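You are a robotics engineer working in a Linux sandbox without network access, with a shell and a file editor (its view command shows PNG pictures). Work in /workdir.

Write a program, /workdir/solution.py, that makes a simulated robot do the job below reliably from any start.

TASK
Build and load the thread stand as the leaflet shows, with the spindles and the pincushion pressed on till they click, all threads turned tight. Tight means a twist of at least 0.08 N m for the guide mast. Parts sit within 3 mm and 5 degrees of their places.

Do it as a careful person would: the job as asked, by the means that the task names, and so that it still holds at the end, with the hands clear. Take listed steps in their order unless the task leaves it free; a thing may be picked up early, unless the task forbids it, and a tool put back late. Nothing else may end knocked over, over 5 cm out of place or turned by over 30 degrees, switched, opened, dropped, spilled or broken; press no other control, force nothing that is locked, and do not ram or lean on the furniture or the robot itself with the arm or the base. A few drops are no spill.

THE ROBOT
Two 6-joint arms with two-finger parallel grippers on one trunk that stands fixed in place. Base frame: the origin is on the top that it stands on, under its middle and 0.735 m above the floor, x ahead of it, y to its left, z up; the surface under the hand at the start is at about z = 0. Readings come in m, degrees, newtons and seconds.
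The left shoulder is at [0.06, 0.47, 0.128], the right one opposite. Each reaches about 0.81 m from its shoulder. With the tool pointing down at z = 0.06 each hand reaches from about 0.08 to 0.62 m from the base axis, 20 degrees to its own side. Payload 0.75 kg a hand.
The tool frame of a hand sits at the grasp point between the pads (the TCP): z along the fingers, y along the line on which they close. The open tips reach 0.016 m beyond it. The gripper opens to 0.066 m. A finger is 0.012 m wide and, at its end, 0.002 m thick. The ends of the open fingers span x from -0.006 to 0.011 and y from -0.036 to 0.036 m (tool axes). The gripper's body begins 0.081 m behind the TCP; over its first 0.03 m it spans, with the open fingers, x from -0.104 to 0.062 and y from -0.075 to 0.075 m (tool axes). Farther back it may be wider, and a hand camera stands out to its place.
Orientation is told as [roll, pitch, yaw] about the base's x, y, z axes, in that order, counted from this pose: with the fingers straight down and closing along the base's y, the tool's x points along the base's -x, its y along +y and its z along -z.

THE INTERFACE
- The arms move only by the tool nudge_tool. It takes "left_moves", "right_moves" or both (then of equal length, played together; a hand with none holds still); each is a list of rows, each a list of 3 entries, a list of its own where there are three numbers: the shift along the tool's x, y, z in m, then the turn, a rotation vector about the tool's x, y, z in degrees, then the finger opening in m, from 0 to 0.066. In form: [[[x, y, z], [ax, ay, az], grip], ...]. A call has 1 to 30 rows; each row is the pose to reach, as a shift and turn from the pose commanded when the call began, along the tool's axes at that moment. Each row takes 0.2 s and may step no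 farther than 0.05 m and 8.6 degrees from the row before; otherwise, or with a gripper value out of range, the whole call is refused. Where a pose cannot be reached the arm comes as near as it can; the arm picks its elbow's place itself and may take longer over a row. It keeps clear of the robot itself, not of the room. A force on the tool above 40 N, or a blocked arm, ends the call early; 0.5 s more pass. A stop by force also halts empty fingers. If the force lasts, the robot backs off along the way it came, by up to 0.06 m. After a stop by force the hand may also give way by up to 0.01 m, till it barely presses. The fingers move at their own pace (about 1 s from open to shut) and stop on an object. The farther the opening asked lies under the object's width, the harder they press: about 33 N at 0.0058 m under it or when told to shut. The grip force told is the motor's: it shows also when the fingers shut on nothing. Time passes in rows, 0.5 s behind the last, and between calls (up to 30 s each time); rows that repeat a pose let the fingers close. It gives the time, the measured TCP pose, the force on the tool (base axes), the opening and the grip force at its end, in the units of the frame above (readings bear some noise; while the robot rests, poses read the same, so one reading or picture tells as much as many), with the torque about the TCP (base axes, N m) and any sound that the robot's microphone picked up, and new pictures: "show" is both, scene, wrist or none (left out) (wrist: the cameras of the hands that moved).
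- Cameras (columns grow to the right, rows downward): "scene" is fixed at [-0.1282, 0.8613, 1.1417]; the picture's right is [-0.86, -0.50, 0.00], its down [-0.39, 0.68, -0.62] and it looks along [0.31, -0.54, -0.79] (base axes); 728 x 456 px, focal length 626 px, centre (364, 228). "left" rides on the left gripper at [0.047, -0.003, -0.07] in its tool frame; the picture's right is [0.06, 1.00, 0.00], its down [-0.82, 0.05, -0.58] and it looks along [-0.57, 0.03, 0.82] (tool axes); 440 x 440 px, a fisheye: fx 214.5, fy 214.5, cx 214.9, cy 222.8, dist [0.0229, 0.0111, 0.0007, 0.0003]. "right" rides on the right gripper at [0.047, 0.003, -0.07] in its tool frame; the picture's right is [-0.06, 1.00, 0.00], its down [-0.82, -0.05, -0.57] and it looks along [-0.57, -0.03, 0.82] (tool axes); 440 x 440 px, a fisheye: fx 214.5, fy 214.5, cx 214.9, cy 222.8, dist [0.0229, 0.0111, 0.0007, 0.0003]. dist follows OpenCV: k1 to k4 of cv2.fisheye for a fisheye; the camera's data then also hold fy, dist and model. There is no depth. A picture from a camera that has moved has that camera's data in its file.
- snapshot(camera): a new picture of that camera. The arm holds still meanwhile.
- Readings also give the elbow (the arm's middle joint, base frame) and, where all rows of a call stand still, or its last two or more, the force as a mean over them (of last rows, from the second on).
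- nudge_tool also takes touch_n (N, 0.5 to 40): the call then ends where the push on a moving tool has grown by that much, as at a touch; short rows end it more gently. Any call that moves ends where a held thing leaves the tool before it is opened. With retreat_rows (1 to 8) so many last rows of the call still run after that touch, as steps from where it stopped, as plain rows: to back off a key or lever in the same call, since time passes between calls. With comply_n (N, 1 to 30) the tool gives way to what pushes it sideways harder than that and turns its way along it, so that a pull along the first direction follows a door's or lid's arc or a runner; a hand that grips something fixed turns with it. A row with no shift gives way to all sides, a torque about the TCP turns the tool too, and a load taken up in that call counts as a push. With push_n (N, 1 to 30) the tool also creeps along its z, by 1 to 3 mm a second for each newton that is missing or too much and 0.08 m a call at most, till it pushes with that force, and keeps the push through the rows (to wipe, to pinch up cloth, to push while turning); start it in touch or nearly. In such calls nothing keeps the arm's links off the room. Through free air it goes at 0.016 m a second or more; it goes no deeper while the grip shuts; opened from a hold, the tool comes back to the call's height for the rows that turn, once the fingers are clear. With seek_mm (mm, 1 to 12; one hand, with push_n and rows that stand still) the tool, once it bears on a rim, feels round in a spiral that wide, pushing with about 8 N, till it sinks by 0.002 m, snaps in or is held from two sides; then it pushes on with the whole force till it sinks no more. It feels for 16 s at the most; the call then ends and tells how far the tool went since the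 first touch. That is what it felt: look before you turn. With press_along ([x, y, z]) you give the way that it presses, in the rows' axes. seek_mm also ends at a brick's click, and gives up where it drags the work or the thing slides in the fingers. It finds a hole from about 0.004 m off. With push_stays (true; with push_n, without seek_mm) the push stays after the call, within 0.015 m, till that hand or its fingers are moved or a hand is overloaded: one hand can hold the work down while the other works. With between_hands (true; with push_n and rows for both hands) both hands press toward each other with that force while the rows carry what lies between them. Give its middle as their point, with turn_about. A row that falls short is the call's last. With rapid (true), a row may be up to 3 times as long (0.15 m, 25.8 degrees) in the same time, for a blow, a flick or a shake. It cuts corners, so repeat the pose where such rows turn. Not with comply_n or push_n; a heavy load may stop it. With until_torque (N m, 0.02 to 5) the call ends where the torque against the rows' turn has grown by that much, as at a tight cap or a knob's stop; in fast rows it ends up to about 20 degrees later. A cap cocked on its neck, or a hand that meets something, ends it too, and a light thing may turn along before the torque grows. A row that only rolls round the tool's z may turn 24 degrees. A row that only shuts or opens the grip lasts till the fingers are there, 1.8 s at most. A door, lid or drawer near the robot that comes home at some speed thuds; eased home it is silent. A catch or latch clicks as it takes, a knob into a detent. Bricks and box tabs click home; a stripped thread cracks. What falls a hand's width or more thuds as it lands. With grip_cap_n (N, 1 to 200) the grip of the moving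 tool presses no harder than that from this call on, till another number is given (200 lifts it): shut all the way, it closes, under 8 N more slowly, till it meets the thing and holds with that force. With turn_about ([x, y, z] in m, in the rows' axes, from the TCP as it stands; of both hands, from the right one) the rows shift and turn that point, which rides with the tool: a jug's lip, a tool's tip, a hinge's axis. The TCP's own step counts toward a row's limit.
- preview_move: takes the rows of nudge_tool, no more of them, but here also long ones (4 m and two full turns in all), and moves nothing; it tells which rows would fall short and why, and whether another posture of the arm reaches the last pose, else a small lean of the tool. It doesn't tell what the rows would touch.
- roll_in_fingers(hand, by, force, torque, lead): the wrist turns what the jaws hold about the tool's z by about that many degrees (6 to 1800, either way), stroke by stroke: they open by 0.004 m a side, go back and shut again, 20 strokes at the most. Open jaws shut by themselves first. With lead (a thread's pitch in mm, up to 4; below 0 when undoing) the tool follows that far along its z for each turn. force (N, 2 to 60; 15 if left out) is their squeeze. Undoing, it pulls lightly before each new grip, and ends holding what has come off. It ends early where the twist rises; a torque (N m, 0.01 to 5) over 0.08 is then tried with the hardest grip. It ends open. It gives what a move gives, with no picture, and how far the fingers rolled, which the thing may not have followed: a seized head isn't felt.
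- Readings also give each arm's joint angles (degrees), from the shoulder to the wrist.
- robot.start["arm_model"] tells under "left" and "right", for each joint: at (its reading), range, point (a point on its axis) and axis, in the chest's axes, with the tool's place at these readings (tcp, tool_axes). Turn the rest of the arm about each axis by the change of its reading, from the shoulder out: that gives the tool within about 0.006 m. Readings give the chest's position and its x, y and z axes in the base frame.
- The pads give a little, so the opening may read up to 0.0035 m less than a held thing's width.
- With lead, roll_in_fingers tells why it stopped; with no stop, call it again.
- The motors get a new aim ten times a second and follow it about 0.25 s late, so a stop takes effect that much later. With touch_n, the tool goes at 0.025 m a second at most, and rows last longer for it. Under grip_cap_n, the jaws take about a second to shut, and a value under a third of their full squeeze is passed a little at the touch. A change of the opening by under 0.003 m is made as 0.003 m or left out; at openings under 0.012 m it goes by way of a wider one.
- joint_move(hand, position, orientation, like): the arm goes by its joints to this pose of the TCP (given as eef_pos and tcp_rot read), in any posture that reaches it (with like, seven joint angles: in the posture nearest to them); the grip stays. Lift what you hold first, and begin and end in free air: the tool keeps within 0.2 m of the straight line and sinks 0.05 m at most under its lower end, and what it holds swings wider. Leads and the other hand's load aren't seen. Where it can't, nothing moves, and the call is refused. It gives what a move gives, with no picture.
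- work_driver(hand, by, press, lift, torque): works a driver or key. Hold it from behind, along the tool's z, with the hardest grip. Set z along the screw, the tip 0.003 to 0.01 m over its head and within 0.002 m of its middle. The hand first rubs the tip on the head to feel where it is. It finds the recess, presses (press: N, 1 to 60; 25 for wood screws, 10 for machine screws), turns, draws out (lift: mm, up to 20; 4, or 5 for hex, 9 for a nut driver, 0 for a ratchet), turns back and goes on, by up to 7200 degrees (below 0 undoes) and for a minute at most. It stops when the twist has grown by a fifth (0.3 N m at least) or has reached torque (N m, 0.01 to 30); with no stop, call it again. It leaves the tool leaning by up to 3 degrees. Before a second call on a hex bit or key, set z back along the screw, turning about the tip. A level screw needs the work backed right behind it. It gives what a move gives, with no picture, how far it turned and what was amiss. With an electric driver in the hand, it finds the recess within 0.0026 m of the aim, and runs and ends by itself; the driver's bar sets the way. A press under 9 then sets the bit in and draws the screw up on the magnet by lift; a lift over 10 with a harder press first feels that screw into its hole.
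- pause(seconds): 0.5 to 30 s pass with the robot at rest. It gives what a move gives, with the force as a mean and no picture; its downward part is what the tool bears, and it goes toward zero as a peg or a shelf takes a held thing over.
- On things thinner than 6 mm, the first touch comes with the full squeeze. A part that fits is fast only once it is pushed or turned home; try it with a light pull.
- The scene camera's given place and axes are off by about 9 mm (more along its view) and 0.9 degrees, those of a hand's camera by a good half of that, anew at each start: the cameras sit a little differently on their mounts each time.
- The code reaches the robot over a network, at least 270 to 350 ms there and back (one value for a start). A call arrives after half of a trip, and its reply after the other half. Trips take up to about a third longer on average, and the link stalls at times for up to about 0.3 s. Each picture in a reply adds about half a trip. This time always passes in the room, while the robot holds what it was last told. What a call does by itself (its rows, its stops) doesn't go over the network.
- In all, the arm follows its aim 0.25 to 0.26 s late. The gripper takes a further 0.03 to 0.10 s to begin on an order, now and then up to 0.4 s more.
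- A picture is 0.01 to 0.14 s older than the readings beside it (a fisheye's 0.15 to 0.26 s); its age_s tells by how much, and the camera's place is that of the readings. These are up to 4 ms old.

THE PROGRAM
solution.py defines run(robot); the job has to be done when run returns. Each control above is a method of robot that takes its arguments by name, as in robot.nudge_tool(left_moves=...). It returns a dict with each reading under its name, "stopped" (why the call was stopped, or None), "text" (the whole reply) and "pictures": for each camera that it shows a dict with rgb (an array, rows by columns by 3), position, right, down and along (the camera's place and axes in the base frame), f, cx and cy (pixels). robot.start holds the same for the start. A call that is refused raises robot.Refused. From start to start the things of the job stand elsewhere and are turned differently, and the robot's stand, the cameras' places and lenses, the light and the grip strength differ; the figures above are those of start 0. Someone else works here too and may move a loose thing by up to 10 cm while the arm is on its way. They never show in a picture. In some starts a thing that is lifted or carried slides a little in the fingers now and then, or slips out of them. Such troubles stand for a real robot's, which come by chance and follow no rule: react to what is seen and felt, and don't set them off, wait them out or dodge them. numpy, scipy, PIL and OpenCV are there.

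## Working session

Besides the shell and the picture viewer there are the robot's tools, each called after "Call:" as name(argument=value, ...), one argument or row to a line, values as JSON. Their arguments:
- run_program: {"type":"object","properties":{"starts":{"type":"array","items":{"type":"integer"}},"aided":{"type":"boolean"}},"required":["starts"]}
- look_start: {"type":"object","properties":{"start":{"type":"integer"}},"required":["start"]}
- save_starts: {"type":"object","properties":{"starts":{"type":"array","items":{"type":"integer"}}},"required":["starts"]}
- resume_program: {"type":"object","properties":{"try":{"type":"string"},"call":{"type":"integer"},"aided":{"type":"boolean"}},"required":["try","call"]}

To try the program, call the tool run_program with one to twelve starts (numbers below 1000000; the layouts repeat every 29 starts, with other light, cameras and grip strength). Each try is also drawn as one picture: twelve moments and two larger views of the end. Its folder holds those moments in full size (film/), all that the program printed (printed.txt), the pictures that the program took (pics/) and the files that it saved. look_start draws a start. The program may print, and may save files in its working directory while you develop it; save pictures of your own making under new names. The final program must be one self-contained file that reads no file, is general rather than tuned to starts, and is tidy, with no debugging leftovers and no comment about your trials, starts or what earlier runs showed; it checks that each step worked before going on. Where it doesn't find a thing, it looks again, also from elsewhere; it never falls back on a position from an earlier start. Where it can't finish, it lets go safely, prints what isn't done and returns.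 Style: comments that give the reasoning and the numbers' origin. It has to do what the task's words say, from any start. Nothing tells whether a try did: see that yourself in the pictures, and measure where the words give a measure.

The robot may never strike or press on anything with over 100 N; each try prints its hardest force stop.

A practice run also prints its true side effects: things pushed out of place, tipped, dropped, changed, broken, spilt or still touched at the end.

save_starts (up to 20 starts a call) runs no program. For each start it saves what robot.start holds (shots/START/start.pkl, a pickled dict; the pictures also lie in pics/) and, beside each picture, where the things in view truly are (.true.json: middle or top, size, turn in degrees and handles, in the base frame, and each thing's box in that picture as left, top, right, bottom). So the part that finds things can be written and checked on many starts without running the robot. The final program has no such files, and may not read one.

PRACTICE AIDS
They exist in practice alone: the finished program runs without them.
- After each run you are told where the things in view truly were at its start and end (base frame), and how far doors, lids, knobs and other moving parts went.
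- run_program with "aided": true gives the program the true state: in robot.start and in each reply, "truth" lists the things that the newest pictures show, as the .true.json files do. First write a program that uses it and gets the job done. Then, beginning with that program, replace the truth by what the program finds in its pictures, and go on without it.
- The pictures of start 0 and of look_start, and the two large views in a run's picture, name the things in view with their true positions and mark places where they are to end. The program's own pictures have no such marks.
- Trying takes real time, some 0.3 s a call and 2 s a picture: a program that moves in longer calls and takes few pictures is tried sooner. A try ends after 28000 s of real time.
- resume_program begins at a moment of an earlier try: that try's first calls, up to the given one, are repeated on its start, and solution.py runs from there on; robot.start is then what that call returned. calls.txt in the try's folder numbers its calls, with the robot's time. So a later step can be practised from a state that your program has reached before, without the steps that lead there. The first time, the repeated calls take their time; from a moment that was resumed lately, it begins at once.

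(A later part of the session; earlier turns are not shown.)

Call:
run_program(
  starts=[2,5,6,11,13,16,17,22,23,26],
  aided=true,
)

```text
start 2: the program ran to its end; ended at 2455 s after 1387 calls; force stops 0; side effects: none; picture: runs/031_start2/film.png
truly, at the start (base frame, m): thread stand base middle [0.381, 0.024, 0.024], turned 178.0 degrees; cone holder middle [0.386, 0.349, 0.024], turned -98.0 degrees; quilting thread cone middle [0.469, -0.494, 0.039], turned -16.0 degrees; large metal bobbin middle [0.325, -0.438, 0.015], turned -50.0 degrees; cone holder middle [0.564, 0.217, 0.02], turned 114.0 degrees; quilting thread cone middle [0.515, -0.21, 0.042], turned -145.0 degrees; large metal bobbin middle [0.317, -0.305, 0.015], turned -140.0 degrees; cone holder middle [0.561, 0.325, 0.021], turned -84.0 degrees; quilting thread cone middle [0.51, -0.392, 0.042], turned -32.0 degrees; large metal bobbin middle [0.365, -0.135, 0.015], turned 125.0 degrees; thread guide bar middle [0.25, 0.283, 0.014], turned -46.0 degrees; steel spindle middle [0.47, 0.275, 0.058], turned 90.0 degrees; steel spindle middle [0.47, 0.23, 0.058], turned 90.0 degrees; steel spindle middle [0.47, 0.185, 0.058], turned 90.0 degrees; guide mast middle [0.47, 0.32, 0.088], turned 90.0 degrees; guide mast middle [0.47, 0.14, 0.088], turned 90.0 degrees
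truly, at the end (base frame, m): thread stand base middle [0.308, 0.163, 0.024], turned 104.0 degrees; quilting thread cone middle [0.326, 0.098, 0.06], turned 176.0 degrees; large metal bobbin middle [0.369, 0.109, 0.029], turned 45.0 degrees; quilting thread cone middle [0.308, 0.164, 0.06], turned -20.0 degrees; large metal bobbin middle [0.353, 0.175, 0.029], turned -44.0 degrees; quilting thread cone middle [0.292, 0.23, 0.06], turned -17.0 degrees; large metal bobbin middle [0.336, 0.241, 0.029], turned 123.0 degrees; thread guide bar middle [0.159, 0.1, 0.005], turned -91.0 degrees; guide mast middle [0.289, 0.045, 0.098], turned 33.0 degrees; guide mast middle [0.236, 0.258, 0.098], turned 76.0 degrees; red pincushion middle [0.323, 0.28, 0.037], turned 97.0 degrees; drilled parts block middle [0.468, 0.231, 0.02], turned -91.0 degrees; thread project board middle [0.38, -0.05, 0.005], turned -90.0 degrees
cone holder: the cone holder is no longer where it was
beige bobbin: the base is no longer where it was
beige bobbin: the base is no longer where it was
beige bobbin: the base is no longer where it was
guide bar: the base is no longer where it was
guide bar: the base is no longer where it was
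guide bar: the base is no longer where it was
guide bar: the base is no longer where it was
guide bar: the base is no longer where it was
guide bar: the base is no longer where it was
guide bar: the base is no longer where it was
guide bar: the base is no longer where it was
guide bar: the base is no longer where it was
guide bar: the base is no longer where it was
GAVE UP the base is no longer where it was
calls 1387 cpu 125 t 2454.4

start 5: the program ran to its end; ended at 2378 s after 1475 calls; force stops 0; side effects: none; picture: runs/031_start5/film.png
truly, at the start (base frame, m): thread stand base middle [0.405, -0.005, 0.024], turned 178.0 degrees; cone holder middle [0.527, 0.484, 0.021], turned -70.0 degrees; quilting thread cone middle [0.449, -0.406, 0.038], turned -85.0 degrees; large metal bobbin middle [0.324, -0.162, 0.015], turned 127.0 degrees; cone holder middle [0.553, 0.396, 0.021], turned -32.0 degrees; quilting thread cone middle [0.446, -0.152, 0.042], turned 2.0 degrees; large metal bobbin middle [0.342, -0.36, 0.015], turned 40.0 degrees; cone holder middle [0.345, 0.215, 0.024], turned 89.0 degrees; quilting thread cone middle [0.531, -0.385, 0.042], turned -86.0 degrees; large metal bobbin middle [0.331, -0.275, 0.015], turned 102.0 degrees; thread guide bar middle [0.185, 0.329, 0.012], turned -158.0 degrees; steel spindle middle [0.463, 0.368, 0.058], turned 90.0 degrees; steel spindle middle [0.463, 0.323, 0.058], turned 90.0 degrees; steel spindle middle [0.464, 0.278, 0.058], turned 90.0 degrees; guide mast middle [0.463, 0.413, 0.088], turned 90.0 degrees; guide mast middle [0.464, 0.233, 0.088], turned 90.0 degrees
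truly, at the end (base frame, m): thread stand base middle [0.324, 0.163, 0.024], turned 105.0 degrees; quilting thread cone middle [0.342, 0.097, 0.06], turned -69.0 degrees; large metal bobbin middle [0.387, 0.109, 0.029], turned -178.0 degrees; quilting thread cone middle [0.325, 0.162, 0.06], turned 99.0 degrees; large metal bobbin middle [0.369, 0.175, 0.029], turned 116.0 degrees; quilting thread cone middle [0.307, 0.227, 0.06], turned 34.0 degrees; large metal bobbin middle [0.351, 0.24, 0.029], turned 133.0 degrees; thread guide bar middle [0.278, 0.149, 0.163], turned 105.0 degrees; steel spindle middle [0.306, 0.228, 0.058], turned 38.0 degrees; steel spindle middle [0.324, 0.163, 0.058], turned 106.0 degrees; steel spindle middle [0.342, 0.097, 0.058], turned 173.0 degrees; guide mast middle [0.307, 0.044, 0.098], turned 39.0 degrees; guide mast middle [0.25, 0.256, 0.098], turned 75.0 degrees; red pincushion middle [0.337, 0.28, 0.037], turned -88.0 degrees; drilled parts block middle [0.461, 0.324, 0.02], turned -90.0 degrees; thread project board middle [0.376, 0.043, 0.005], turned -90.0 degrees
pincushion: the pincushion lies otherwise than it seemed
cone holder: the cone holder lies otherwise than it seemed
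beige cone: the beige cone sticks on its way down
DONE
calls 1475 cpu 138 t 2377.7

start 6: the program ran to its end; ended at 2612 s after 1575 calls; force stops 0; side effects: none; picture: runs/031_start6/film.png
truly, at the start (base frame, m): thread stand base middle [0.38, 0.014, 0.024], turned 93.0 degrees; cone holder middle [0.363, 0.489, 0.021], turned 88.0 degrees; quilting thread cone middle [0.436, -0.394, 0.039], turned 155.0 degrees; large metal bobbin middle [0.314, -0.306, 0.015], turned -49.0 degrees; cone holder middle [0.378, 0.397, 0.024], turned 71.0 degrees; quilting thread cone middle [0.51, -0.063, 0.042], turned 49.0 degrees; large metal bobbin middle [0.372, -0.349, 0.015], turned 119.0 degrees; cone holder middle [0.311, 0.371, 0.024], turned 93.0 degrees; quilting thread cone middle [0.575, -0.291, 0.037], turned 39.0 degrees; large metal bobbin middle [0.36, -0.15, 0.015], turned 90.0 degrees; thread guide bar middle [0.235, 0.194, 0.014], turned 110.0 degrees; steel spindle middle [0.47, 0.375, 0.058], turned 90.0 degrees; steel spindle middle [0.47, 0.33, 0.058], turned 90.0 degrees; steel spindle middle [0.47, 0.285, 0.058], turned 90.0 degrees; guide mast middle [0.47, 0.42, 0.088], turned 90.0 degrees; guide mast middle [0.47, 0.24, 0.088], turned 90.0 degrees
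truly, at the end (base frame, m): thread stand base middle [0.325, 0.142, 0.024], turned 89.0 degrees; quilting thread cone middle [0.323, 0.073, 0.06], turned 156.0 degrees; large metal bobbin middle [0.37, 0.074, 0.029], turned -59.0 degrees; quilting thread cone middle [0.325, 0.141, 0.06], turned -163.0 degrees; large metal bobbin middle [0.371, 0.142, 0.029], turned 102.0 degrees; quilting thread cone middle [0.327, 0.209, 0.06], turned -23.0 degrees; large metal bobbin middle [0.372, 0.21, 0.029], turned -19.0 degrees; thread guide bar middle [0.277, 0.144, 0.163], turned 89.0 degrees; guide mast middle [0.277, 0.033, 0.098], turned -19.0 degrees; guide mast middle [0.279, 0.253, 0.098], turned -75.0 degrees; red pincushion middle [0.369, 0.252, 0.037], turned -30.0 degrees; drilled parts block middle [0.466, 0.331, 0.02], turned -91.0 degrees; thread project board middle [0.38, 0.05, 0.005], turned -90.0 degrees
pincushion: the pincushion lies otherwise than it seemed
pincushion: the base is no longer where it was
blue cone: the blue cone sticks on its way down
pink cone: the pink cone lies otherwise than it seemed
pink cone: the pink cone sticks on its way down
guide bar: the base is no longer where it was
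DONE
calls 1575 cpu 151 t 2612.0

start 11: the program ran to its end; ended at 460 s after 255 calls; force stops 0; side effects: none; picture: runs/031_start11/film.png
truly, at the start (base frame, m): thread stand base middle [0.412, 0.059, 0.024], turned -94.0 degrees; cone holder middle [0.329, 0.255, 0.024], turned 116.0 degrees; quilting thread cone middle [0.421, -0.2, 0.042], turned -50.0 degrees; large metal bobbin middle [0.356, -0.201, 0.015], turned 90.0 degrees; cone holder middle [0.338, 0.392, 0.024], turned 9.0 degrees; quilting thread cone middle [0.5, -0.148, 0.042], turned 3.0 degrees; large metal bobbin middle [0.366, -0.362, 0.015], turned -56.0 degrees; cone holder middle [0.536, 0.296, 0.024], turned -106.0 degrees; quilting thread cone middle [0.544, -0.268, 0.042], turned -23.0 degrees; large metal bobbin middle [0.357, -0.141, 0.015], turned 90.0 degrees; thread guide bar middle [0.188, 0.274, 0.01], turned -99.0 degrees; steel spindle middle [0.471, 0.383, 0.058], turned 90.0 degrees; steel spindle middle [0.47, 0.338, 0.058], turned 90.0 degrees; steel spindle middle [0.47, 0.293, 0.058], turned 90.0 degrees; guide mast middle [0.471, 0.428, 0.088], turned 90.0 degrees; guide mast middle [0.47, 0.248, 0.088], turned 90.0 degrees
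truly, at the end (base frame, m): thread stand base middle [0.314, 0.184, 0.024], turned -71.0 degrees; cone holder middle [0.246, -0.002, 0.024], turned 67.0 degrees; quilting thread cone middle [0.421, -0.2, 0.042], turned -50.0 degrees; large metal bobbin middle [0.356, -0.201, 0.015], turned 90.0 degrees; cone holder middle [0.338, 0.393, 0.024], turned 9.0 degrees; quilting thread cone middle [0.5, -0.148, 0.042], turned 3.0 degrees; large metal bobbin middle [0.366, -0.362, 0.015], turned -56.0 degrees; cone holder middle [0.536, 0.296, 0.024], turned -106.0 degrees; quilting thread cone middle [0.544, -0.268, 0.042], turned -23.0 degrees; large metal bobbin middle [0.357, -0.141, 0.015], turned 90.0 degrees; thread guide bar middle [0.122, 0.255, 0.005], turned -101.0 degrees; steel spindle middle [0.471, 0.39, 0.058], turned 88.0 degrees; steel spindle middle [0.47, 0.345, 0.058], turned 88.0 degrees; steel spindle middle [0.468, 0.3, 0.058], turned 88.0 degrees; guide mast middle [0.402, 0.534, 0.007], turned 102.0 degrees; guide mast middle [0.467, 0.255, 0.088], turned 88.0 degrees
mast: the guide bar is no longer where it was
mast: the mast can't be made out in the left hand
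mast: the mast can't be made out in the left hand
mast: the mast can't be made out in the left hand
mast: the mast can't be made out in the left hand
mast: the mast can't be made out in the left hand
mast: the mast can't be made out in the left hand
mast: the mast can't be made out in the left hand
mast: the mast can't be made out in the left hand
mast: the mast can't be made out in the left hand
GAVE UP the mast can't be made out in the left hand
calls 255 cpu 58 t 459.6

start 13: the program ran to its end; ended at 2759 s after 1683 calls; force stops 0; side effects: none; picture: runs/031_start13/film.png
truly, at the start (base frame, m): thread stand base middle [0.378, 0.065, 0.024], turned -90.0 degrees; cone holder middle [0.34, 0.505, 0.021], turned 117.0 degrees; quilting thread cone middle [0.397, -0.328, 0.042], turned -121.0 degrees; large metal bobbin middle [0.339, -0.191, 0.015], turned 4.0 degrees; cone holder middle [0.557, 0.464, 0.021], turned 151.0 degrees; quilting thread cone middle [0.494, 0.023, 0.042], turned 73.0 degrees; large metal bobbin middle [0.36, -0.255, 0.015], turned 90.0 degrees; cone holder middle [0.344, 0.277, 0.024], turned 125.0 degrees; quilting thread cone middle [0.549, -0.336, 0.042], turned -115.0 degrees; large metal bobbin middle [0.316, -0.292, 0.015], turned -153.0 degrees; thread guide bar middle [0.249, 0.288, 0.014], turned -75.0 degrees; steel spindle middle [0.466, 0.39, 0.058], turned 90.0 degrees; steel spindle middle [0.466, 0.345, 0.058], turned 90.0 degrees; steel spindle middle [0.467, 0.3, 0.058], turned 90.0 degrees; guide mast middle [0.466, 0.435, 0.088], turned 90.0 degrees; guide mast middle [0.467, 0.255, 0.088], turned 90.0 degrees
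truly, at the end (base frame, m): thread stand base middle [0.291, 0.174, 0.024], turned -90.0 degrees; quilting thread cone middle [0.289, 0.241, 0.06], turned 23.0 degrees; large metal bobbin middle [0.246, 0.243, 0.029], turned 85.0 degrees; quilting thread cone middle [0.289, 0.174, 0.06], turned 125.0 degrees; large metal bobbin middle [0.245, 0.174, 0.029], turned -152.0 degrees; quilting thread cone middle [0.288, 0.106, 0.06], turned -88.0 degrees; large metal bobbin middle [0.244, 0.106, 0.029], turned -95.0 degrees; thread guide bar middle [0.321, 0.176, 0.038], turned -90.0 degrees; steel spindle middle [0.29, 0.106, 0.058], turned -76.0 degrees; steel spindle middle [0.291, 0.174, 0.058], turned 121.0 degrees; steel spindle middle [0.291, 0.242, 0.058], turned 61.0 degrees; guide mast middle [0.339, 0.283, 0.098], turned 70.0 degrees; guide mast middle [0.337, 0.063, 0.098], turned 80.0 degrees; red pincushion middle [0.247, 0.064, 0.037], turned 147.0 degrees; drilled parts block middle [0.462, 0.347, 0.02], turned -90.0 degrees; thread project board middle [0.378, 0.065, 0.005], turned -90.0 degrees
spindle: the spindle isn't fast
blue cone: the blue cone is no longer where it was
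pink cone: the pink cone sticks on its way down
guide bar: the guide bar isn't in its place
guide bar: no guide bar is found
guide bar: no guide bar is found
guide bar: no guide bar is found
guide bar: no hand can move the guide bar
guide bar: no hand can move the guide bar
guide bar: no hand can move the guide bar
guide bar: no hand can move the guide bar
guide bar: no hand can move the guide bar
guide bar: no hand can move the guide bar
GAVE UP no hand can move the guide bar
calls 1683 cpu 170 t 2758.4

start 16: the program ran to its end; ended at 455 s after 227 calls; force stops 0; side effects: none; picture: runs/031_start16/film.png
truly, at the start (base frame, m): thread stand base middle [0.427, -0.01, 0.024], turned 2.0 degrees; cone holder middle [0.394, 0.4, 0.024], turned -30.0 degrees; quilting thread cone middle [0.56, -0.372, 0.039], turned 146.0 degrees; large metal bobbin middle [0.373, -0.385, 0.012], turned -5.0 degrees; cone holder middle [0.393, 0.467, 0.024], turned -34.0 degrees; quilting thread cone middle [0.531, -0.154, 0.042], turned -13.0 degrees; large metal bobbin middle [0.326, -0.339, 0.015], turned -85.0 degrees; cone holder middle [0.384, 0.32, 0.024], turned -89.0 degrees; quilting thread cone middle [0.541, -0.261, 0.042], turned 134.0 degrees; large metal bobbin middle [0.354, -0.18, 0.015], turned 161.0 degrees; thread guide bar middle [0.239, 0.373, 0.014], turned 32.0 degrees; steel spindle middle [0.47, 0.375, 0.058], turned 90.0 degrees; steel spindle middle [0.47, 0.33, 0.058], turned 90.0 degrees; steel spindle middle [0.47, 0.285, 0.058], turned 90.0 degrees; guide mast middle [0.47, 0.42, 0.088], turned 90.0 degrees; guide mast middle [0.47, 0.24, 0.088], turned 90.0 degrees
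truly, at the end (base frame, m): thread stand base middle [0.301, 0.149, 0.024], turned -29.0 degrees; cone holder middle [0.394, 0.4, 0.024], turned -30.0 degrees; quilting thread cone middle [0.561, -0.372, 0.039], turned 145.0 degrees; large metal bobbin middle [0.373, -0.385, 0.012], turned -6.0 degrees; cone holder middle [0.393, 0.467, 0.024], turned -34.0 degrees; quilting thread cone middle [0.531, -0.154, 0.042], turned -13.0 degrees; large metal bobbin middle [0.326, -0.339, 0.015], turned -85.0 degrees; cone holder middle [0.384, 0.32, 0.024], turned -89.0 degrees; quilting thread cone middle [0.541, -0.261, 0.042], turned 134.0 degrees; large metal bobbin middle [0.354, -0.18, 0.015], turned 161.0 degrees; thread guide bar middle [0.239, 0.373, 0.014], turned 32.0 degrees; steel spindle middle [0.469, 0.375, 0.058], turned 90.0 degrees; steel spindle middle [0.47, 0.33, 0.058], turned 90.0 degrees; steel spindle middle [0.47, 0.285, 0.058], turned 90.0 degrees; guide mast middle [0.228, 0.244, 0.098], turned 51.0 degrees; guide mast middle [0.42, 0.136, 0.098], turned 80.0 degrees
pincushion: the pincushion lies otherwise than it seemed
pincushion: no hand can move the pincushion
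pincushion: no hand can move the pincushion
pincushion: no hand can move the pincushion
pincushion: no hand can move the pincushion
pincushion: no hand can move the pincushion
pincushion: no hand can move the pincushion
pincushion: no hand can move the pincushion
pincushion: no hand can move the pincushion
pincushion: no hand can move the pincushion
GAVE UP no hand can move the pincushion
calls 227 cpu 39 t 454.6

start 17: the program ran to its end; ended at 115 s after 61 calls; force stops 0; side effects: none; picture: runs/031_start17/film.png
truly, at the start (base frame, m): thread stand base middle [0.444, 0.068, 0.024], turned -85.0 degrees; cone holder middle [0.438, 0.482, 0.024], turned -9.0 degrees; quilting thread cone middle [0.535, -0.291, 0.042], turned -153.0 degrees; large metal bobbin middle [0.356, -0.128, 0.015], turned 178.0 degrees; cone holder middle [0.382, 0.473, 0.024], turned 169.0 degrees; quilting thread cone middle [0.421, -0.152, 0.042], turned 170.0 degrees; large metal bobbin middle [0.319, -0.073, 0.015], turned -59.0 degrees; cone holder middle [0.472, 0.547, 0.015], turned 0.0 degrees; quilting thread cone middle [0.404, -0.446, 0.033], turned 126.0 degrees; large metal bobbin middle [0.377, -0.364, 0.015], turned -139.0 degrees; thread guide bar middle [0.296, 0.414, 0.014], turned -74.0 degrees; steel spindle middle [0.476, 0.378, 0.058], turned 90.0 degrees; steel spindle middle [0.476, 0.333, 0.058], turned 90.0 degrees; steel spindle middle [0.476, 0.288, 0.058], turned 90.0 degrees; guide mast middle [0.476, 0.423, 0.088], turned 90.0 degrees; guide mast middle [0.476, 0.243, 0.088], turned 90.0 degrees
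truly, at the end (base frame, m): thread stand base middle [0.444, 0.068, 0.024], turned -85.0 degrees; cone holder middle [0.438, 0.482, 0.024], turned -9.0 degrees; quilting thread cone middle [0.535, -0.291, 0.042], turned -153.0 degrees; large metal bobbin middle [0.356, -0.128, 0.015], turned 178.0 degrees; cone holder middle [0.382, 0.473, 0.024], turned 169.0 degrees; quilting thread cone middle [0.421, -0.152, 0.042], turned 170.0 degrees; large metal bobbin middle [0.319, -0.073, 0.015], turned -59.0 degrees; cone holder middle [0.472, 0.547, 0.015], turned 0.0 degrees; quilting thread cone middle [0.404, -0.446, 0.033], turned 126.0 degrees; large metal bobbin middle [0.377, -0.364, 0.015], turned -139.0 degrees; thread guide bar middle [0.296, 0.414, 0.014], turned -74.0 degrees; steel spindle middle [0.476, 0.378, 0.058], turned 90.0 degrees; steel spindle middle [0.476, 0.333, 0.058], turned 90.0 degrees; steel spindle middle [0.476, 0.288, 0.058], turned 90.0 degrees; guide mast middle [0.476, 0.423, 0.088], turned 90.0 degrees; guide mast middle [0.476, 0.243, 0.088], turned 90.0 degrees
mast: the base can't be slid to where the left hand reaches both studs
mast: the base can't be slid to where the left hand reaches both studs
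mast: the base can't be slid to where the left hand reaches both studs
mast: the base can't be slid to where the left hand reaches both studs
mast: the base can't be slid to where the left hand reaches both studs
mast: the base can't be slid to where the left hand reaches both studs
mast: the base can't be slid to where the left hand reaches both studs
mast: the base can't be slid to where the left hand reaches both studs
mast: the base can't be slid to where the left hand reaches both studs
mast: the base can't be slid to where the left hand reaches both studs
GAVE UP the base can't be slid to where the left hand reaches both studs
calls 61 cpu 22 t 114.7

start 22: the program ran to its end; ended at 5666 s after 4223 calls; force stops 0; side effects: none; picture: runs/031_start22/film.png
truly, at the start (base frame, m): thread stand base middle [0.38, 0.05, 0.024], turned -90.0 degrees; cone holder middle [0.681, 0.396, 0.015], turned 67.0 degrees; quilting thread cone middle [0.503, -0.46, 0.033], turned -12.0 degrees; large metal bobbin middle [0.359, -0.366, 0.015], turned 89.0 degrees; cone holder middle [0.561, 0.373, 0.021], turned 47.0 degrees; quilting thread cone middle [0.518, 0.003, 0.042], turned -139.0 degrees; large metal bobbin middle [0.32, -0.201, 0.015], turned -107.0 degrees; cone holder middle [0.398, 0.453, 0.024], turned 170.0 degrees; quilting thread cone middle [0.42, -0.212, 0.042], turned -21.0 degrees; large metal bobbin middle [0.37, -0.135, 0.015], turned -88.0 degrees; thread guide bar middle [0.265, 0.439, 0.014], turned 102.0 degrees; steel spindle middle [0.47, 0.375, 0.058], turned 90.0 degrees; steel spindle middle [0.47, 0.33, 0.058], turned 90.0 degrees; steel spindle middle [0.47, 0.285, 0.058], turned 90.0 degrees; guide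 mast middle [0.47, 0.42, 0.088], turned 90.0 degrees; guide mast middle [0.47, 0.24, 0.088], turned 90.0 degrees
truly, at the end (base frame, m): thread stand base middle [0.281, 0.181, 0.024], turned -88.0 degrees; quilting thread cone middle [0.281, 0.247, 0.06], turned -104.0 degrees; quilting thread cone middle [0.282, 0.18, 0.06], turned 102.0 degrees; large metal bobbin middle [0.235, 0.18, 0.029], turned -22.0 degrees; quilting thread cone middle [0.282, 0.113, 0.06], turned 89.0 degrees; large metal bobbin middle [0.414, 0.149, 0.015], turned 24.0 degrees; thread guide bar middle [0.348, 0.528, 0.005], turned -164.0 degrees; guide mast middle [0.325, 0.292, 0.098], turned -80.0 degrees; guide mast middle [0.331, 0.072, 0.098], turned 72.0 degrees; red pincushion middle [0.241, 0.07, 0.037], turned 123.0 degrees; drilled parts block middle [0.466, 0.33, 0.02], turned -90.0 degrees; thread project board middle [0.38, 0.05, 0.005], turned -90.0 degrees
cone holder: the cone holder is no longer where it was
pink bobbin: the pink bobbin doesn't go on
pink bobbin: the pink bobbin doesn't go on
pink bobbin: the pink bobbin isn't in its place
pink bobbin: the pink bobbin doesn't go on
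pink bobbin: the pink bobbin doesn't go on
pink bobbin: the pink bobbin doesn't go on
pink bobbin: the pink bobbin doesn't go on
pink bobbin: the pink bobbin doesn't go on
pink bobbin: the pink bobbin doesn't go on
pink bobbin: the pink bobbin doesn't go on
GAVE UP the pink bobbin doesn't go on
calls 4223 cpu 410 t 5665.9

start 23: the program ran to its end; ended at 3167 s after 2279 calls; force stops 0; side effects: none; picture: runs/031_start23/film.png
truly, at the start (base frame, m): thread stand base middle [0.413, 0.033, 0.024], turned 78.0 degrees; cone holder middle [0.314, 0.458, 0.024], turned 103.0 degrees; quilting thread cone middle [0.494, -0.367, 0.042], turned -76.0 degrees; large metal bobbin middle [0.358, -0.224, 0.015], turned 90.0 degrees; cone holder middle [0.607, 0.445, 0.015], turned -124.0 degrees; quilting thread cone middle [0.407, -0.15, 0.042], turned -174.0 degrees; large metal bobbin middle [0.359, -0.284, 0.015], turned 90.0 degrees; cone holder middle [0.385, 0.305, 0.024], turned 40.0 degrees; quilting thread cone middle [0.496, -0.278, 0.042], turned 34.0 degrees; large metal bobbin middle [0.315, -0.182, 0.015], turned 18.0 degrees; thread guide bar middle [0.258, 0.096, 0.014], turned 79.0 degrees; steel spindle middle [0.465, 0.362, 0.058], turned 90.0 degrees; steel spindle middle [0.465, 0.317, 0.058], turned 90.0 degrees; steel spindle middle [0.465, 0.272, 0.058], turned 90.0 degrees; guide mast middle [0.464, 0.407, 0.088], turned 90.0 degrees; guide mast middle [0.465, 0.227, 0.088], turned 90.0 degrees
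truly, at the end (base frame, m): thread stand base middle [0.298, 0.113, 0.024], turned 77.0 degrees; quilting thread cone middle [0.284, 0.046, 0.06], turned -23.0 degrees; large metal bobbin middle [0.329, 0.036, 0.029], turned 8.0 degrees; quilting thread cone middle [0.299, 0.112, 0.06], turned -86.0 degrees; large metal bobbin middle [0.343, 0.102, 0.029], turned 9.0 degrees; quilting thread cone middle [0.313, 0.178, 0.06], turned -13.0 degrees; large metal bobbin middle [0.358, 0.169, 0.029], turned -56.0 degrees; thread guide bar middle [0.252, 0.123, 0.163], turned 77.0 degrees; steel spindle middle [0.313, 0.179, 0.058], turned 89.0 degrees; steel spindle middle [0.298, 0.113, 0.058], turned 110.0 degrees; guide mast middle [0.228, 0.016, 0.098], turned -8.0 degrees; guide mast middle [0.277, 0.23, 0.098], turned -79.0 degrees; red pincushion middle [0.364, 0.21, 0.037], turned 64.0 degrees; drilled parts block middle [0.458, 0.318, 0.02], turned -90.0 degrees; thread project board middle [0.377, 0.036, 0.005], turned -90.0 degrees
blue cone: the blue cone sticks on its way down
blue cone: the blue cone sticks on its way down
beige bobbin: the beige bobbin doesn't go on
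beige bobbin: the beige bobbin doesn't go on
pink bobbin: the pink bobbin is held so that it can't be put in its place
DONE
calls 2279 cpu 171 t 3166.4

start 26: the program ran to its end; ended at 5887 s after 4327 calls; force stops 0; side effects: none; picture: runs/031_start26/film.png
truly, at the start (base frame, m): thread stand base middle [0.418, 0.084, 0.024], turned 17.0 degrees; cone holder middle [0.386, 0.461, 0.024], turned -88.0 degrees; quilting thread cone middle [0.566, -0.343, 0.039], turned -51.0 degrees; large metal bobbin middle [0.374, -0.261, 0.015], turned 24.0 degrees; cone holder middle [0.384, 0.358, 0.024], turned -167.0 degrees; quilting thread cone middle [0.408, -0.091, 0.042], turned 90.0 degrees; large metal bobbin middle [0.326, -0.361, 0.015], turned 62.0 degrees; cone holder middle [0.447, 0.495, 0.02], turned -121.0 degrees; quilting thread cone middle [0.501, -0.252, 0.042], turned -51.0 degrees; large metal bobbin middle [0.352, -0.192, 0.015], turned -94.0 degrees; thread guide bar middle [0.187, 0.175, 0.009], turned -96.0 degrees; steel spindle middle [0.47, 0.375, 0.058], turned 90.0 degrees; steel spindle middle [0.47, 0.33, 0.058], turned 90.0 degrees; steel spindle middle [0.47, 0.285, 0.058], turned 90.0 degrees; guide mast middle [0.47, 0.42, 0.088], turned 90.0 degrees; guide mast middle [0.47, 0.24, 0.088], turned 90.0 degrees
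truly, at the end (base frame, m): thread stand base middle [0.32, 0.063, 0.024], turned 41.0 degrees; quilting thread cone middle [0.267, 0.018, 0.06], turned 41.0 degrees; large metal bobbin middle [0.36, -0.099, 0.015], turned -12.0 degrees; quilting thread cone middle [0.318, 0.062, 0.06], turned 123.0 degrees; large metal bobbin middle [0.326, -0.361, 0.015], turned 62.0 degrees; quilting thread cone middle [0.372, 0.108, 0.06], turned -11.0 degrees; large metal bobbin middle [0.352, -0.192, 0.015], turned -94.0 degrees; thread guide bar middle [0.189, 0.175, 0.005], turned -95.0 degrees; steel spindle middle [0.371, 0.107, 0.058], turned 54.0 degrees; steel spindle middle [0.32, 0.063, 0.058], turned 101.0 degrees; steel spindle middle [0.268, 0.018, 0.058], turned 114.0 degrees; guide mast middle [0.206, 0.026, 0.098], turned 22.0 degrees; guide mast middle [0.372, 0.17, 0.098], turned 81.0 degrees; red pincushion middle [0.431, 0.102, 0.037], turned 129.0 degrees; drilled parts block middle [0.467, 0.332, 0.02], turned -90.0 degrees; thread project board middle [0.38, 0.05, 0.005], turned -90.0 degrees
blue cone: the blue cone sticks on its way down
blue cone: the blue cone sticks on its way down
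beige cone: the beige cone sticks on its way down
beige cone: the beige cone isn't in its place
blue bobbin: the blue bobbin doesn't go on
blue bobbin: the blue bobbin doesn't go on
blue bobbin: the blue bobbin doesn't go on
blue bobbin: the blue bobbin doesn't go on
blue bobbin: the blue bobbin doesn't go on
blue bobbin: the blue bobbin doesn't go on
blue bobbin: the blue bobbin doesn't go on
blue bobbin: the blue bobbin doesn't go on
blue bobbin: the blue bobbin doesn't go on
blue bobbin: the blue bobbin doesn't go on
GAVE UP the blue bobbin doesn't go on
calls 4327 cpu 399 t 5887.0
```

```bash
cd /workdir
cat pk.py; cat tr.sh; cat t50.py; cat t75.py; ls runs/031_start2 | head -30
```

```text
"""pk.py RUN [a b]: compact story of a try"""
import sys,re
import numpy as np
run=sys.argv[1]; a,b=(map(int,sys.argv[2:4]) if len(sys.argv)>3 else (0,10**6)); n=0; out=[]
def nums(s): return [float(x) for x in re.findall(r'-?\d+\.?\d*',s)]
for l in open(f'/workdir/runs/{run}/trace.txt'):
    if l[0].isdigit():
        n=int(l.split()[0])
        if a<=n<=b:
            m=re.search('heard: (.*)',l)
            if m: out.append('<%s@%d>'%(m[1].strip()[:30],n))
            if 'STOP' in l and 'as much as was asked' not in l and 'torque asked' not in l: out.append('STOP@%d(%s)'%(n,l.split('STOP:')[1][:70]))
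        continue
    if not a<=n<=b: continue
    w=l[4:].split(); k=w[0] if w else ''
    if k=='peck':
        out.append('%.0f'%nums(l.split('sunk')[1])[0])
    elif k=='pick': out.append('| %d %s'%(n,''.join(x[:3].capitalize() for x in l[9:].split('[')[0].split()[:-1])+l[9:].split('[')[0].split()[-1][0].upper()+w[-1]))
    elif k=='TROUBLE': out.append('!!%d %s'%(n,' '.join(w[1:])))
    elif k=='press': out.append('P%s'%w[1])
    elif k=='down': out.append('d%.0f'%nums(l)[2])
    elif k=='seated': out.append('seat%.1f/%s'%(np.linalg.norm(nums(l)[:3]),w[-1][1:]))
    elif k=='top' and nums(l)[0]>1.5: out.append('top%.0f'%nums(l)[0])
    elif k=='aside': out.append('| aside')
    elif k=='slid': out.append('| %d slid %s'%(n,re.sub(r'\s+',' ',l[9:]).strip()))
    elif k=='twists': out.append('tw%s'%np.round(nums(l),2))
    elif k=='reach': out.append('reach%s'%re.sub(r'\s+',' ',l[l.index('['):]).strip())
    elif k=='in' and (max(map(abs,nums(l)[:6]))>2.5 or nums(l)[-1]<.5): out.append('IH%s'%re.sub(r'\s+',' ',l[l.index('['):]).strip())
print(' '.join(out))
#!/bin/bash
# tr.sh run from to [all]: notes between two call numbers
awk -v a=$2 -v b=$3 -v all=$4 '/^[0-9]/{n=$1} n>=a && n<=b { if ($0 ~ /^  # learn/ && all!="all" && all!="learn") next; if ($0 ~ /^  #/) {sub(/^  # /,""); print n": "$0} else if (all=="all" || all=="calls" && $2!="snapshot" || $0 ~ /STOP/) print }' /workdir/runs/$1/trace.txt | sed 's/nudge_tool //; s/_moves.:/:/g; s/  */ /g; s/\[ /[/g' | cut -c1-${W:-190}
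import cv2,sys,glob,numpy as np
run=sys.argv[1]; x,y,w,h=map(int,sys.argv[2].split(',')); ims=[]
for n in sys.argv[4:]:
    f=glob.glob(f'runs/{run}/ov_{int(n):04d}_*')[0]; im=cv2.imread(f)[y:y+h,x:x+w].copy(); cv2.putText(im,n,(5,20),0,.6,(0,255,255),2); ims.append(im)
c=int(sys.argv[3])
while len(ims)%c: ims.append(ims[0]*0)
cv2.imwrite('v/m.png',np.vstack([np.hstack(ims[i:i+c]) for i in range(0,len(ims),c)]))
"""raw crops: t75.py scale cols run:call:x,y,w,h ..."""
import cv2,sys,pickle,numpy as np
k=float(sys.argv[1]); c=int(sys.argv[2]); ims=[]; cache={}
def pics(run):
    if run not in cache:
        f=open(f'runs/{run}/log.pkl','rb'); cache[run]={}
        while True:
            try: n,name,kk,r=pickle.load(f)
            except EOFError: break
            if name=='snapshot': cache[run][n]=r['pictures'][kk['camera']]['rgb']
    return cache[run]
for a in sys.argv[3:]:
    run,ns,box=a.split(':'); x,y,w,h=map(int,box.split(','))
    for n in ns.split(','):
        im=cv2.resize(cv2.imdecode(pics(run)[int(n)],1)[y:y+h,x:x+w,::-1],None,fx=k,fy=k,interpolation=cv2.INTER_CUBIC); im=np.uint8(255*(im/255)**.7); cv2.putText(im,n,(5,20),0,.6,(0,255,255),2); ims.append(im)
while len(ims)%c: ims.append(ims[0]*0)
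cv2.imwrite('v/m.png',np.vstack([np.hstack(ims[i:i+c]) for i in range(0,len(ims),c)]))
calls.txt
cp_found_49.pkl
cp_step0_173.pkl
cp_step10_827.pkl
cp_step11_902.pkl
cp_step12_985.pkl
cp_step13_1095.pkl
cp_step14_1174.pkl
cp_step1_293.pkl
cp_step2_368.pkl
cp_step3_407.pkl
cp_step3_583.pkl
cp_step4_456.pkl
cp_step5_510.pkl
cp_step5_683.pkl
cp_step6_563.pkl
cp_step7_620.pkl
cp_step8_664.pkl
cp_step9_755.pkl
cp_trouble13_1031.pkl
cp_trouble13_1042.pkl
cp_trouble13_1055.pkl
cp_trouble15_1239.pkl
cp_trouble15_1267.pkl
cp_trouble15_1278.pkl
cp_trouble15_1287.pkl
cp_trouble15_1298.pkl
cp_trouble15_1309.pkl
cp_trouble15_1322.pkl
cp_trouble15_1334.pkl
```

```bash
cd /workdir && cat src/p3_calibration.py; sed -n 120,400p dev.py
```

```text
# ----------------------------------------------------------------------------
# Calibration: one Kalman filter for both arms' errors, the cameras' mounts, the
# mat and the stand's base plate. Every picture that shows them improves it.
# ----------------------------------------------------------------------------
# The mat and the plate, measured in rectified pictures. The plate's x runs along it
# toward the pincushion's peg, its y from the bobbin pins toward the masts' studs.
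MAT_HALF = np.array([0.429, 0.169])
MAT_TOP = 0.009
TABLE_HALF = np.array([0.615, 0.39])  # the mat lies within 0.01 m of the middle of a top 0.01 m larger
PLATE_HALF = np.array([0.130, 0.065])
PLATE_TOP = 0.014
HOLES = [np.array([x, 0.0, PLATE_TOP]) for x in (-0.068, 0.0, 0.068)]
HOLE_RADIUS = 0.004
PINS = [np.array([x, -0.0465, PLATE_TOP]) for x in (-0.068, 0.0, 0.068)]
STUDS = [np.array([x, 0.047, PLATE_TOP]) for x in (-0.110, 0.110)]
PEG = np.array([0.110, -0.043, PLATE_TOP])
STUD_SHAPE = Round([(2.8, 0), (2.8, 8), (2, 9)], (-1.5, 0.6, 0.6, 0), spacing=2)
PEG_SHAPE = Round([(4, 0), (4, 9)], (-0.8, 0.2, 0.5, 0), spacing=2)

# A finger's edges as its camera sees them (tool frame, y from the pad's face), triangulated
# from pictures at several openings; and a loose rim round all that the finger covers.
FINGER_EDGES = [((8.27, 2.27, 15), (15.27, 18.0, -20), (0, 1, 1), 14),
                ((8, 0.12, 15.84), (0, 0.12, 15.84), (0, -1, 0), 5),
                ((-2.1, 0.25, 14), (-21.6, 5.58, -40), (0, -1, 0), 16)]
FINGER_SHADOW = MM * np.array([[9.5, -1, 17], [-3, -1, 17], [-37, 8.5, -80], [-37, 120, -80],
                               [30, 120, -50], [26, 40, -38], [17, 19, -19], [9.5, 3, 17]])


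def finger_outline(width):
    edges = [line_edge((MM * np.array(a) + width / 2 * EY) * [1, side, 1],
                       (MM * np.array(b) + width / 2 * EY) * [1, side, 1],
                       np.array(outward) * [1, side, 1], DARKER, count)
             for a, b, outward, count in FINGER_EDGES for side in (1, -1)]
    return lambda eye: np.vstack(edges)


def mat_outline(eye):
    return slab_edges(eye, MAT_HALF, -MAT_TOP, 0, DARKER, DARKER, 0.015)


def plate_outline(eye):
    # The plate is told by its blue-green tint, which the shadow beside it lacks.
    edges = [slab_edges(eye, PLATE_HALF, 0, PLATE_TOP, (1.6, -0.65, -0.65, 0), (2, -1, -1, 0), 0.006)]
    edges += [ring_edge(hole, HOLE_RADIUS, DARKER, 10) for hole in HOLES]
    for place, shape in ((STUDS[0], STUD_SHAPE), (STUDS[1], STUD_SHAPE), (PEG, PEG_SHAPE)):
        edges.append(shape.outline(eye - place) + np.r_[place, np.zeros(10)])
    return np.vstack(edges)


class Calibration:
    # For each arm: six joint offsets, the shoulder's place, two link lengths, the camera's
    # mount. The spreads follow the task's figures (2 to 6 degrees at the tool; a camera some
    # 5 mm and 0.5 degrees off, more along its view).
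    ARM_SPREAD = np.r_[DEG * np.array([1.3, 0.8, 0.8, 2.5, 2.0, 2.5]), [1.2 * MM] * 5,
                       MM * np.array([4, 4, 9]), [0.35 * DEG] * 3]
    ARM = {"left": slice(0, 17), "right": slice(17, 34)}
    FLAT = {"mat": slice(34, 37), "plate": slice(37, 40)}  # x, y, yaw
    # What no model explains of one reading: the encoders' steps and the gears' play.
    JITTER = np.r_[[0.5 * MM] * 3, [0.12 * DEG] * 3]

    def __init__(self, start):
        self.state = np.zeros(40)
        self.covariance = np.diag(np.r_[self.ARM_SPREAD, self.ARM_SPREAD, [1e-6] * 6] ** 2)
        self.mount = {hand: inverse(tool_reading(start, hand)) @ camera_of(start["pictures"][hand])
                      for hand in SIDE}

    def tool(self, hand, joints, state=None):
        """Where the tool truly is when the joints read so."""
        errors = (self.state if state is None else state)[self.ARM[hand]]
        return shifted(forward(hand, joints + errors[:6], errors[9:11]), errors[6:9])

    def joints(self, hand, tool):
        """What the joints read when the tool truly is there."""
        errors = self.state[self.ARM[hand]]
        aim = shifted(tool, -errors[6:9])
        joints = joints_for(hand, aim)
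        stretch = forward(hand, joints, errors[9:11])[:3, 3] - forward(hand, joints)[:3, 3]
        return joints_for(hand, shifted(aim, -stretch)) - errors[:6]

    def camera_in_tool(self, hand, state=None):
        errors = (self.state if state is None else state)[self.ARM[hand]]
        return self.mount[hand] @ from_twist(errors[11:])

    def frame(self, name, state=None):
        return flat_pose(*(self.state if state is None else state)[self.FLAT[name]], MAT_TOP)

    def locate(self, view):
        """Give a view the poses that the readings and the calibration so far tell."""
        view.tool = self.tool(view.hand, view.joints) @ view.jitter
        view.camera = view.tool @ self.camera_in_tool(view.hand)
        view.uncover()
        view.cover_fingers()

    def doubt(self, name, shift, angle, guess=None):
        """Admit that the mat or the plate may have moved so far, or start from a new guess."""
        part = self.FLAT[name]
        if guess is not None:
            self.state[part] = guess
            self.covariance[part, :] = self.covariance[:, part] = 0
        self.covariance[part, part] += np.diag([shift, shift, angle]) ** 2

    def _absorb(self, fit, factor):
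        size = len(self.state)
        self.state = self.state + factor @ fit.z[:size]
        self.covariance = factor @ np.linalg.inv(fit.weight)[:size, :size] @ factor.T

    def learn_mount(self, views):
        """Place a camera on its hand by where it sees the fingers."""
        factor = np.linalg.cholesky(self.covariance)
        for view in views:
            view.uncover()
        fit = fit_outlines(
            [(view, finger_outline(view.width)) for view in views],
            lambda z: [inverse(self.camera_in_tool(views[0].hand, self.state + factor @ z))] * len(views),
            len(self.state))
        good = fit.found.sum() > 0.75 * fit.seen.sum()
        if good:
            self._absorb(fit, factor)
        for view in views:
            self.locate(view)
        return good

    def learn(self, view, names, share):
        """Refine the filter and the view's pose by the mat, the plate or both in it, unless the
        picture has less than this share of their edges. Gives those that it shows clearly."""
        factor, size = np.linalg.cholesky(self.covariance), len(self.state)

        def place(z):
            state = self.state + factor @ z[:size]
            tool = self.tool(view.hand, view.joints, state) @ from_twist(self.JITTER * z[size:])
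            world = inverse(tool @ self.camera_in_tool(view.hand, state))
            return [world @ self.frame(name, state) for name in names]

        outlines = {"mat": mat_outline, "plate": plate_outline}
        fit = fit_outlines([(view, outlines[name]) for name in names], place, size + 6)
        if DEBUG: DEBUG('learn', names, fit.found, fit.seen, '%.1f' % norm(fit.z))
        if fit.found.sum() < 12 or (fit.found < share * fit.seen - 6).any() or norm(fit.z) > 7:
            return []
        view.jitter = from_twist(self.JITTER * fit.z[size:])
        self._absorb(fit, factor)
        self.locate(view)
        return list(itertools.compress(names, fit.found > np.clip(0.7 * fit.seen, 10, 25)))


def tool_reading(reply, hand):
    rotation = Rotation.from_euler("xyz", reply[hand + "_tcp_rot"], degrees=True).as_matrix()
    return pose(reply[hand + "_eef_pos"], rotation @ TOOL_DOWN)


        def g(**k):
            if not s.L or s.n>=s.stop: raise End()
            s.n,nm,kk,r=s.L.pop(0); assert nm==name,(s.n,nm,name); return r
        return g
def views_from(b,folder,calls):
    """views of recorded snapshots, located with b's calibration"""
    rep={}; V=[]
    for n,name,k,r in read_log('/workdir/runs/'+folder):
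        rep.update(r)
        if name=='snapshot' and n in calls:
            h=k['camera']; v=View(h,r['pictures'][h],rep[h+'_width'],b.calibration.mount[h]); v.white=b.white[h]; b.calibration.locate(v); v.n=n; V.append(v)
    return V
def cp(path):
    return pickle.load(open(glob.glob('/workdir/runs/'+path)[-1],'rb'))[1]
def recs(kind=None,ctx=None,runs=None):
    """recorded looks (t74): dicts with run,n,ctx,kind,view,pose(world)"""
    out=[]
    for f in sorted(glob.glob('/workdir/v/rec_*.pkl')):
        run=f.split('rec_')[1][:-4]
        if runs and not any(run.endswith(r) for r in runs): continue
        last=None
        for e in pickle.load(open(f,'rb')):
            if e[0]=='pick': last=e[1]
            if e[0] in('pick','peck','down') or kind and kind not in e[2] or ctx and e[0] not in ctx: continue
            if e[0]=='track': o=dict(in_hand=e[3],doubt=e[4],view=e[5],camera=e[6],bumped=e[7],pose=e[5].tool@e[3],pick=last)
            elif len(e)<7: continue
            else: o=dict(pose=e[3],view=e[4],plate=e[5],mat=e[6])
            o.update(run=run,n=e[1],ctx=e[0],kind=kind_by_name(e[2])); v=o['view']; v.rgb=cv2.imdecode(v.rgb,1); v.free=cv2.imdecode(v.free,0); out.append(o)
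    return out
def zoom(o,M=None,outline=None,k=5,w=45,text=''):
    M=o['pose'] if M is None else M; v=o['view']; c=v.pixels(apply(M,o['kind'].middle))
    im=overlay(v,[(M,outline)] if outline else [],k=k,crop=(*c,w)); im=np.ascontiguousarray(im)
    cv2.putText(im,'%s:%d %s'%(o['run'][-1],o['n'],text),(3,16),0,.55,(255,255,0),2); return im
```

```bash
cd /workdir && for d in runs/031_*; do echo $d $(stat -c %y $d/cp_found* | cut -c12-19) $(stat -c %y $d/trace.txt | cut -c12-19) $(stat -c %y $d/film.png | cut -c12-19) $(grep -c snapshot $d/trace.txt) $(tail -1 $d/calls.txt | cut -c1-40); done; for s in 5 6 23; do python3 pk.py 031_start$s; echo; done
```

```text
runs/031_start11 05:03:36 05:09:32 00:00:00 76 255 459.9 s snapshot
runs/031_start13 05:03:37 05:42:08 00:00:00 295 1683 2758.4 s nudge_tool
runs/031_start16 05:03:48 05:10:31 00:00:00 39 227 454.6 s nudge_tool
runs/031_start17 05:03:23 05:04:08 00:00:00 18 61 114.7 s nudge_tool
runs/031_start2 05:04:10 05:37:59 00:00:00 264 1387 2454.4 s nudge_tool
runs/031_start22 05:04:22 06:36:14 00:00:00 614 4223 5665.9 s nudge_tool
runs/031_start23 05:03:30 05:49:49 00:00:00 323 2279 3166.4 s nudge_tool
runs/031_start26 05:03:28 06:37:15 00:00:00 597 4327 5887.0 s nudge_tool
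runs/031_start5 05:04:09 05:39:20 00:00:00 238 1475 2377.7 s nudge_tool
runs/031_start6 05:03:50 05:43:13 00:00:00 253 1575 2612.0 s nudge_tool
| aside | 54 ConHolL0 | 106 slid [326.43 159.46] 105.46074713569132 True | 119 MasL0 top2 -2 0 1 0 5 d-4 STOP@242(stopped in row 7 (left hand): the torque grew by the amount asked; the) tw[0.18 0.22 0.22 0.13] | 263 MasL0 6 d-3 STOP@308(stopped in row 8 (left hand): the torque grew by the amount asked; the) tw[0.18 0.18 0.11 0.07] | aside !!324 the pincushion lies otherwise than it seemed | 339 PinL30 5 <snap@368> P8 d0 | 385 SpiL0 -1 -0 4 IH[ 4. 0.1 -1. 0.1 2.7 0. ] 0.70 0.76 top2 top3 4 P8 <snap@474> P12 d-2 | 490 SpiL0 4 <snap@524> P8 d-1 | 539 SpiL0 0 -1 -0 8 <snap@605> d-1 | 617 ConHolL0 <pop@638> 8 d-71 seat2.4/.69 reach[ 0.14 -0.65 0.05] 0.58 reach[ 0.76 -0.89 0.13] 0.54 <snap@665> P8 | 678 ConHolL6 6 d-74 seat2.7/.69 | aside !!709 the cone holder lies otherwise than it seemed | 724 ConHolL7 10 d-70 seat2.6/.78 | aside | 766 BluConR9 | 794 BluConL0 9 d-3 seat2.1/.90 | aside | 842 BeiConR10 | 868 BeiConL0 1 7 !!905 the beige cone sticks on its way down IH[-0.1 0. -0. 0.2 2.8 0. ] 0.42 0.75 9 d-3 seat3.5/.77 | aside | 948 PinConR10 | 977 PinConL0 8 d-3 seat3.0/.94 | aside | 1024 BluBobR0 | 1054 BluBobL10 8 d-0 seat1.2/.62 | aside | 1103 BeiBobR0 | 1136 BeiBobL10 6 d-2 seat3.5/.81 | aside | 1184 PinBobR0 | 1214 PinBobL10 0 8 d-1 seat2.8/.75 | 1279 GuiBarL6 -1 1 5 -1 1 -1 1 1 7 0 12 d1 seat0.5/.88

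| aside | 51 GuiBarL0 | 106 slid [328.66 141.36] 90.63091890502963 True | 117 MasL0 top2 5 d-4 STOP@172(stopped in row 9 (left hand): the torque grew by the amount asked; the) tw[0.07 0.09 0.1  0.2 ] STOP@184(stopped in row 2 (left hand): the torque grew by the amount asked; the) tw[0.14 0.1  0.11 0.15] | 202 MasL0 3 d-6 STOP@250(stopped in row 13 (left hand): the torque grew by the amount asked; th) tw[0.14 0.23 0.11 0.07] | aside | 271 PinR36 | aside !!295 the pincushion lies otherwise than it seemed | aside | 309 PinR7 | 340 PinL25 IH[-0.1 0.1 -4. -0.3 0.1 0. ] 0.80 0.80 !!350 the base is no longer where it was -1 -2 -2 4 <snap@420> P8 d-1 | 434 SpiL0 8 P8 <snap@471> P12 d1 | 482 SpiL0 8 <snap@513> P8 d-0 | 526 SpiL0 7 <snap@556> P8 d-0 | 568 ConHolL0 -2 5 d-75 seat1.7/.71 | 621 ConHolL0 0 5 d-75 seat1.4/.73 | 683 ConHolL9 8 d-72 seat2.1/.77 | 725 BluConR31 -2 <pop@761> 19 !!763 the blue cone sticks on its way down IH[-0.4 -0.1 0.2 -0.2 3.1 -0. ] 0.43 0.83 reach[-0.26 -0.07 0.08] 0.68 reach[ 0.14 -0.85 0.07] 0.52 <snap@800> P8 | aside | 814 BluConR0 | 841 BluConL10 -0 9 d-3 seat2.7/.93 | aside | 901 BeiConR30 IH[-2.7 -0.2 -0.1 -0.4 -1.9 0. ] 0.59 0.59 IH[-0.4 -0.1 -2.9 -0.2 2.3 -0. ] 0.61 0.63 | 935 BeiConL10 8 d-4 seat3.6/.77 | aside !!981 the pink cone lies otherwise than it seemed | aside | 995 PinConR17 | 1023 PinConL10 1 0 7 !!1080 the pink cone sticks on its way down 5 d-3 seat2.4/.92 | aside | 1119 BluBobR0 | 1147 BluBobL10 IH[ 0. 0.1 3. 0. -0.3 0. ] 0.74 0.74 -1 -2 -1 5 d-1 seat2.0/.70 | aside | 1238 BeiBobR0 | 1267 BeiBobL10 -1 2 -1 8 d-1 seat2.5/.81 | aside | 1364 PinBobR0 | 1398 PinBobL20 IH[-0.3 0. 2.8 0. 0.1 0. ] 0.80 0.80 -1 -0 7 d-2 seat3.4/.79 | 1482 GuiBarL0 -1 -0 5 13 d2 !!1564 the base is no longer where it was seat2.2/.86

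| aside | 53 GuiBarL0 | 106 slid [299.56 111.91] 78.22604847708949 True | 119 MasL0 top4 1 top2 -2 1 1 4 d-5 STOP@254(stopped in row 8 (left hand): the torque grew by the amount asked; the) tw[0.17 0.23 0.17 0.14] | 273 MasL0 2 5 d-4 STOP@344(stopped in row 13 (left hand): the torque grew by the amount asked; th) tw[0.16 0.18 0.16 0.02] | 365 PinL40 1 0 IH[ 0.2 0. 0.1 -0. -3.4 0. ] 0.80 0.85 1 6 <snap@439> P8 d-0 | 451 SpiL0 -0 5 <snap@505> P8 d-1 | 519 SpiL0 0 top2 0 7 <snap@576> P8 d-1 | 590 SpiL0 5 <snap@619> P8 d-1 | 633 ConHolL0 6 d-73 seat1.3/.65 | 673 ConHolL0 1 9 d-71 seat1.3/.77 | 728 ConHolL20 IH[ 0.7 -0.1 -2.9 -0.1 -0. 0. ] 0.76 0.76 9 d-71 seat1.0/.77 | 768 BluConR30 <pop@789> 15 !!791 the blue cone sticks on its way down IH[-0.6 -0. -0.4 -0. 3.4 0. ] 0.27 0.85 reach[ 1.96 -2.49 0.18] 0.61 reach[ 2.34 -3.1 0.12] 0.55 P8 <snap@817> P13 | 831 BluConL20 6 !!854 the blue cone sticks on its way down 8 d-3 seat2.0/.91 | 899 BeiConR30 5 d-4 seat3.3/.68 | aside | 967 PinConR10 | 997 PinConL10 8 d-3 seat2.2/.93 | 1046 BluBobR20 9 d-1 seat1.3/.62 | aside | 1093 BeiBobR0 | 1122 BeiBobL10 1 1 -1 0 1 1 1 -0 1 1 -2 1 0 -1 1 -0 -3 1 1 1 !!1486 the beige bobbin doesn't go on 1 1 0 1 2 1 -1 -1 -2 2 1 1 -3 1 1 -0 1 1 1 2 !!1851 the beige bobbin doesn't go on -1 -0 -1 -1 -1 -1 7 d-2 seat3.6/.67 | aside | 1987 PinBobR0 | 2015 PinBobL10 !!2018 the pink bobbin is held so that it can't be put in its place | 2045 PinBobL10 -1 -1 -1 1 -1 -1 8 d-1 seat2.1/.78 | 2183 GuiBarL0 -1 -2 1 12 d1 seat1.0/.86
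```

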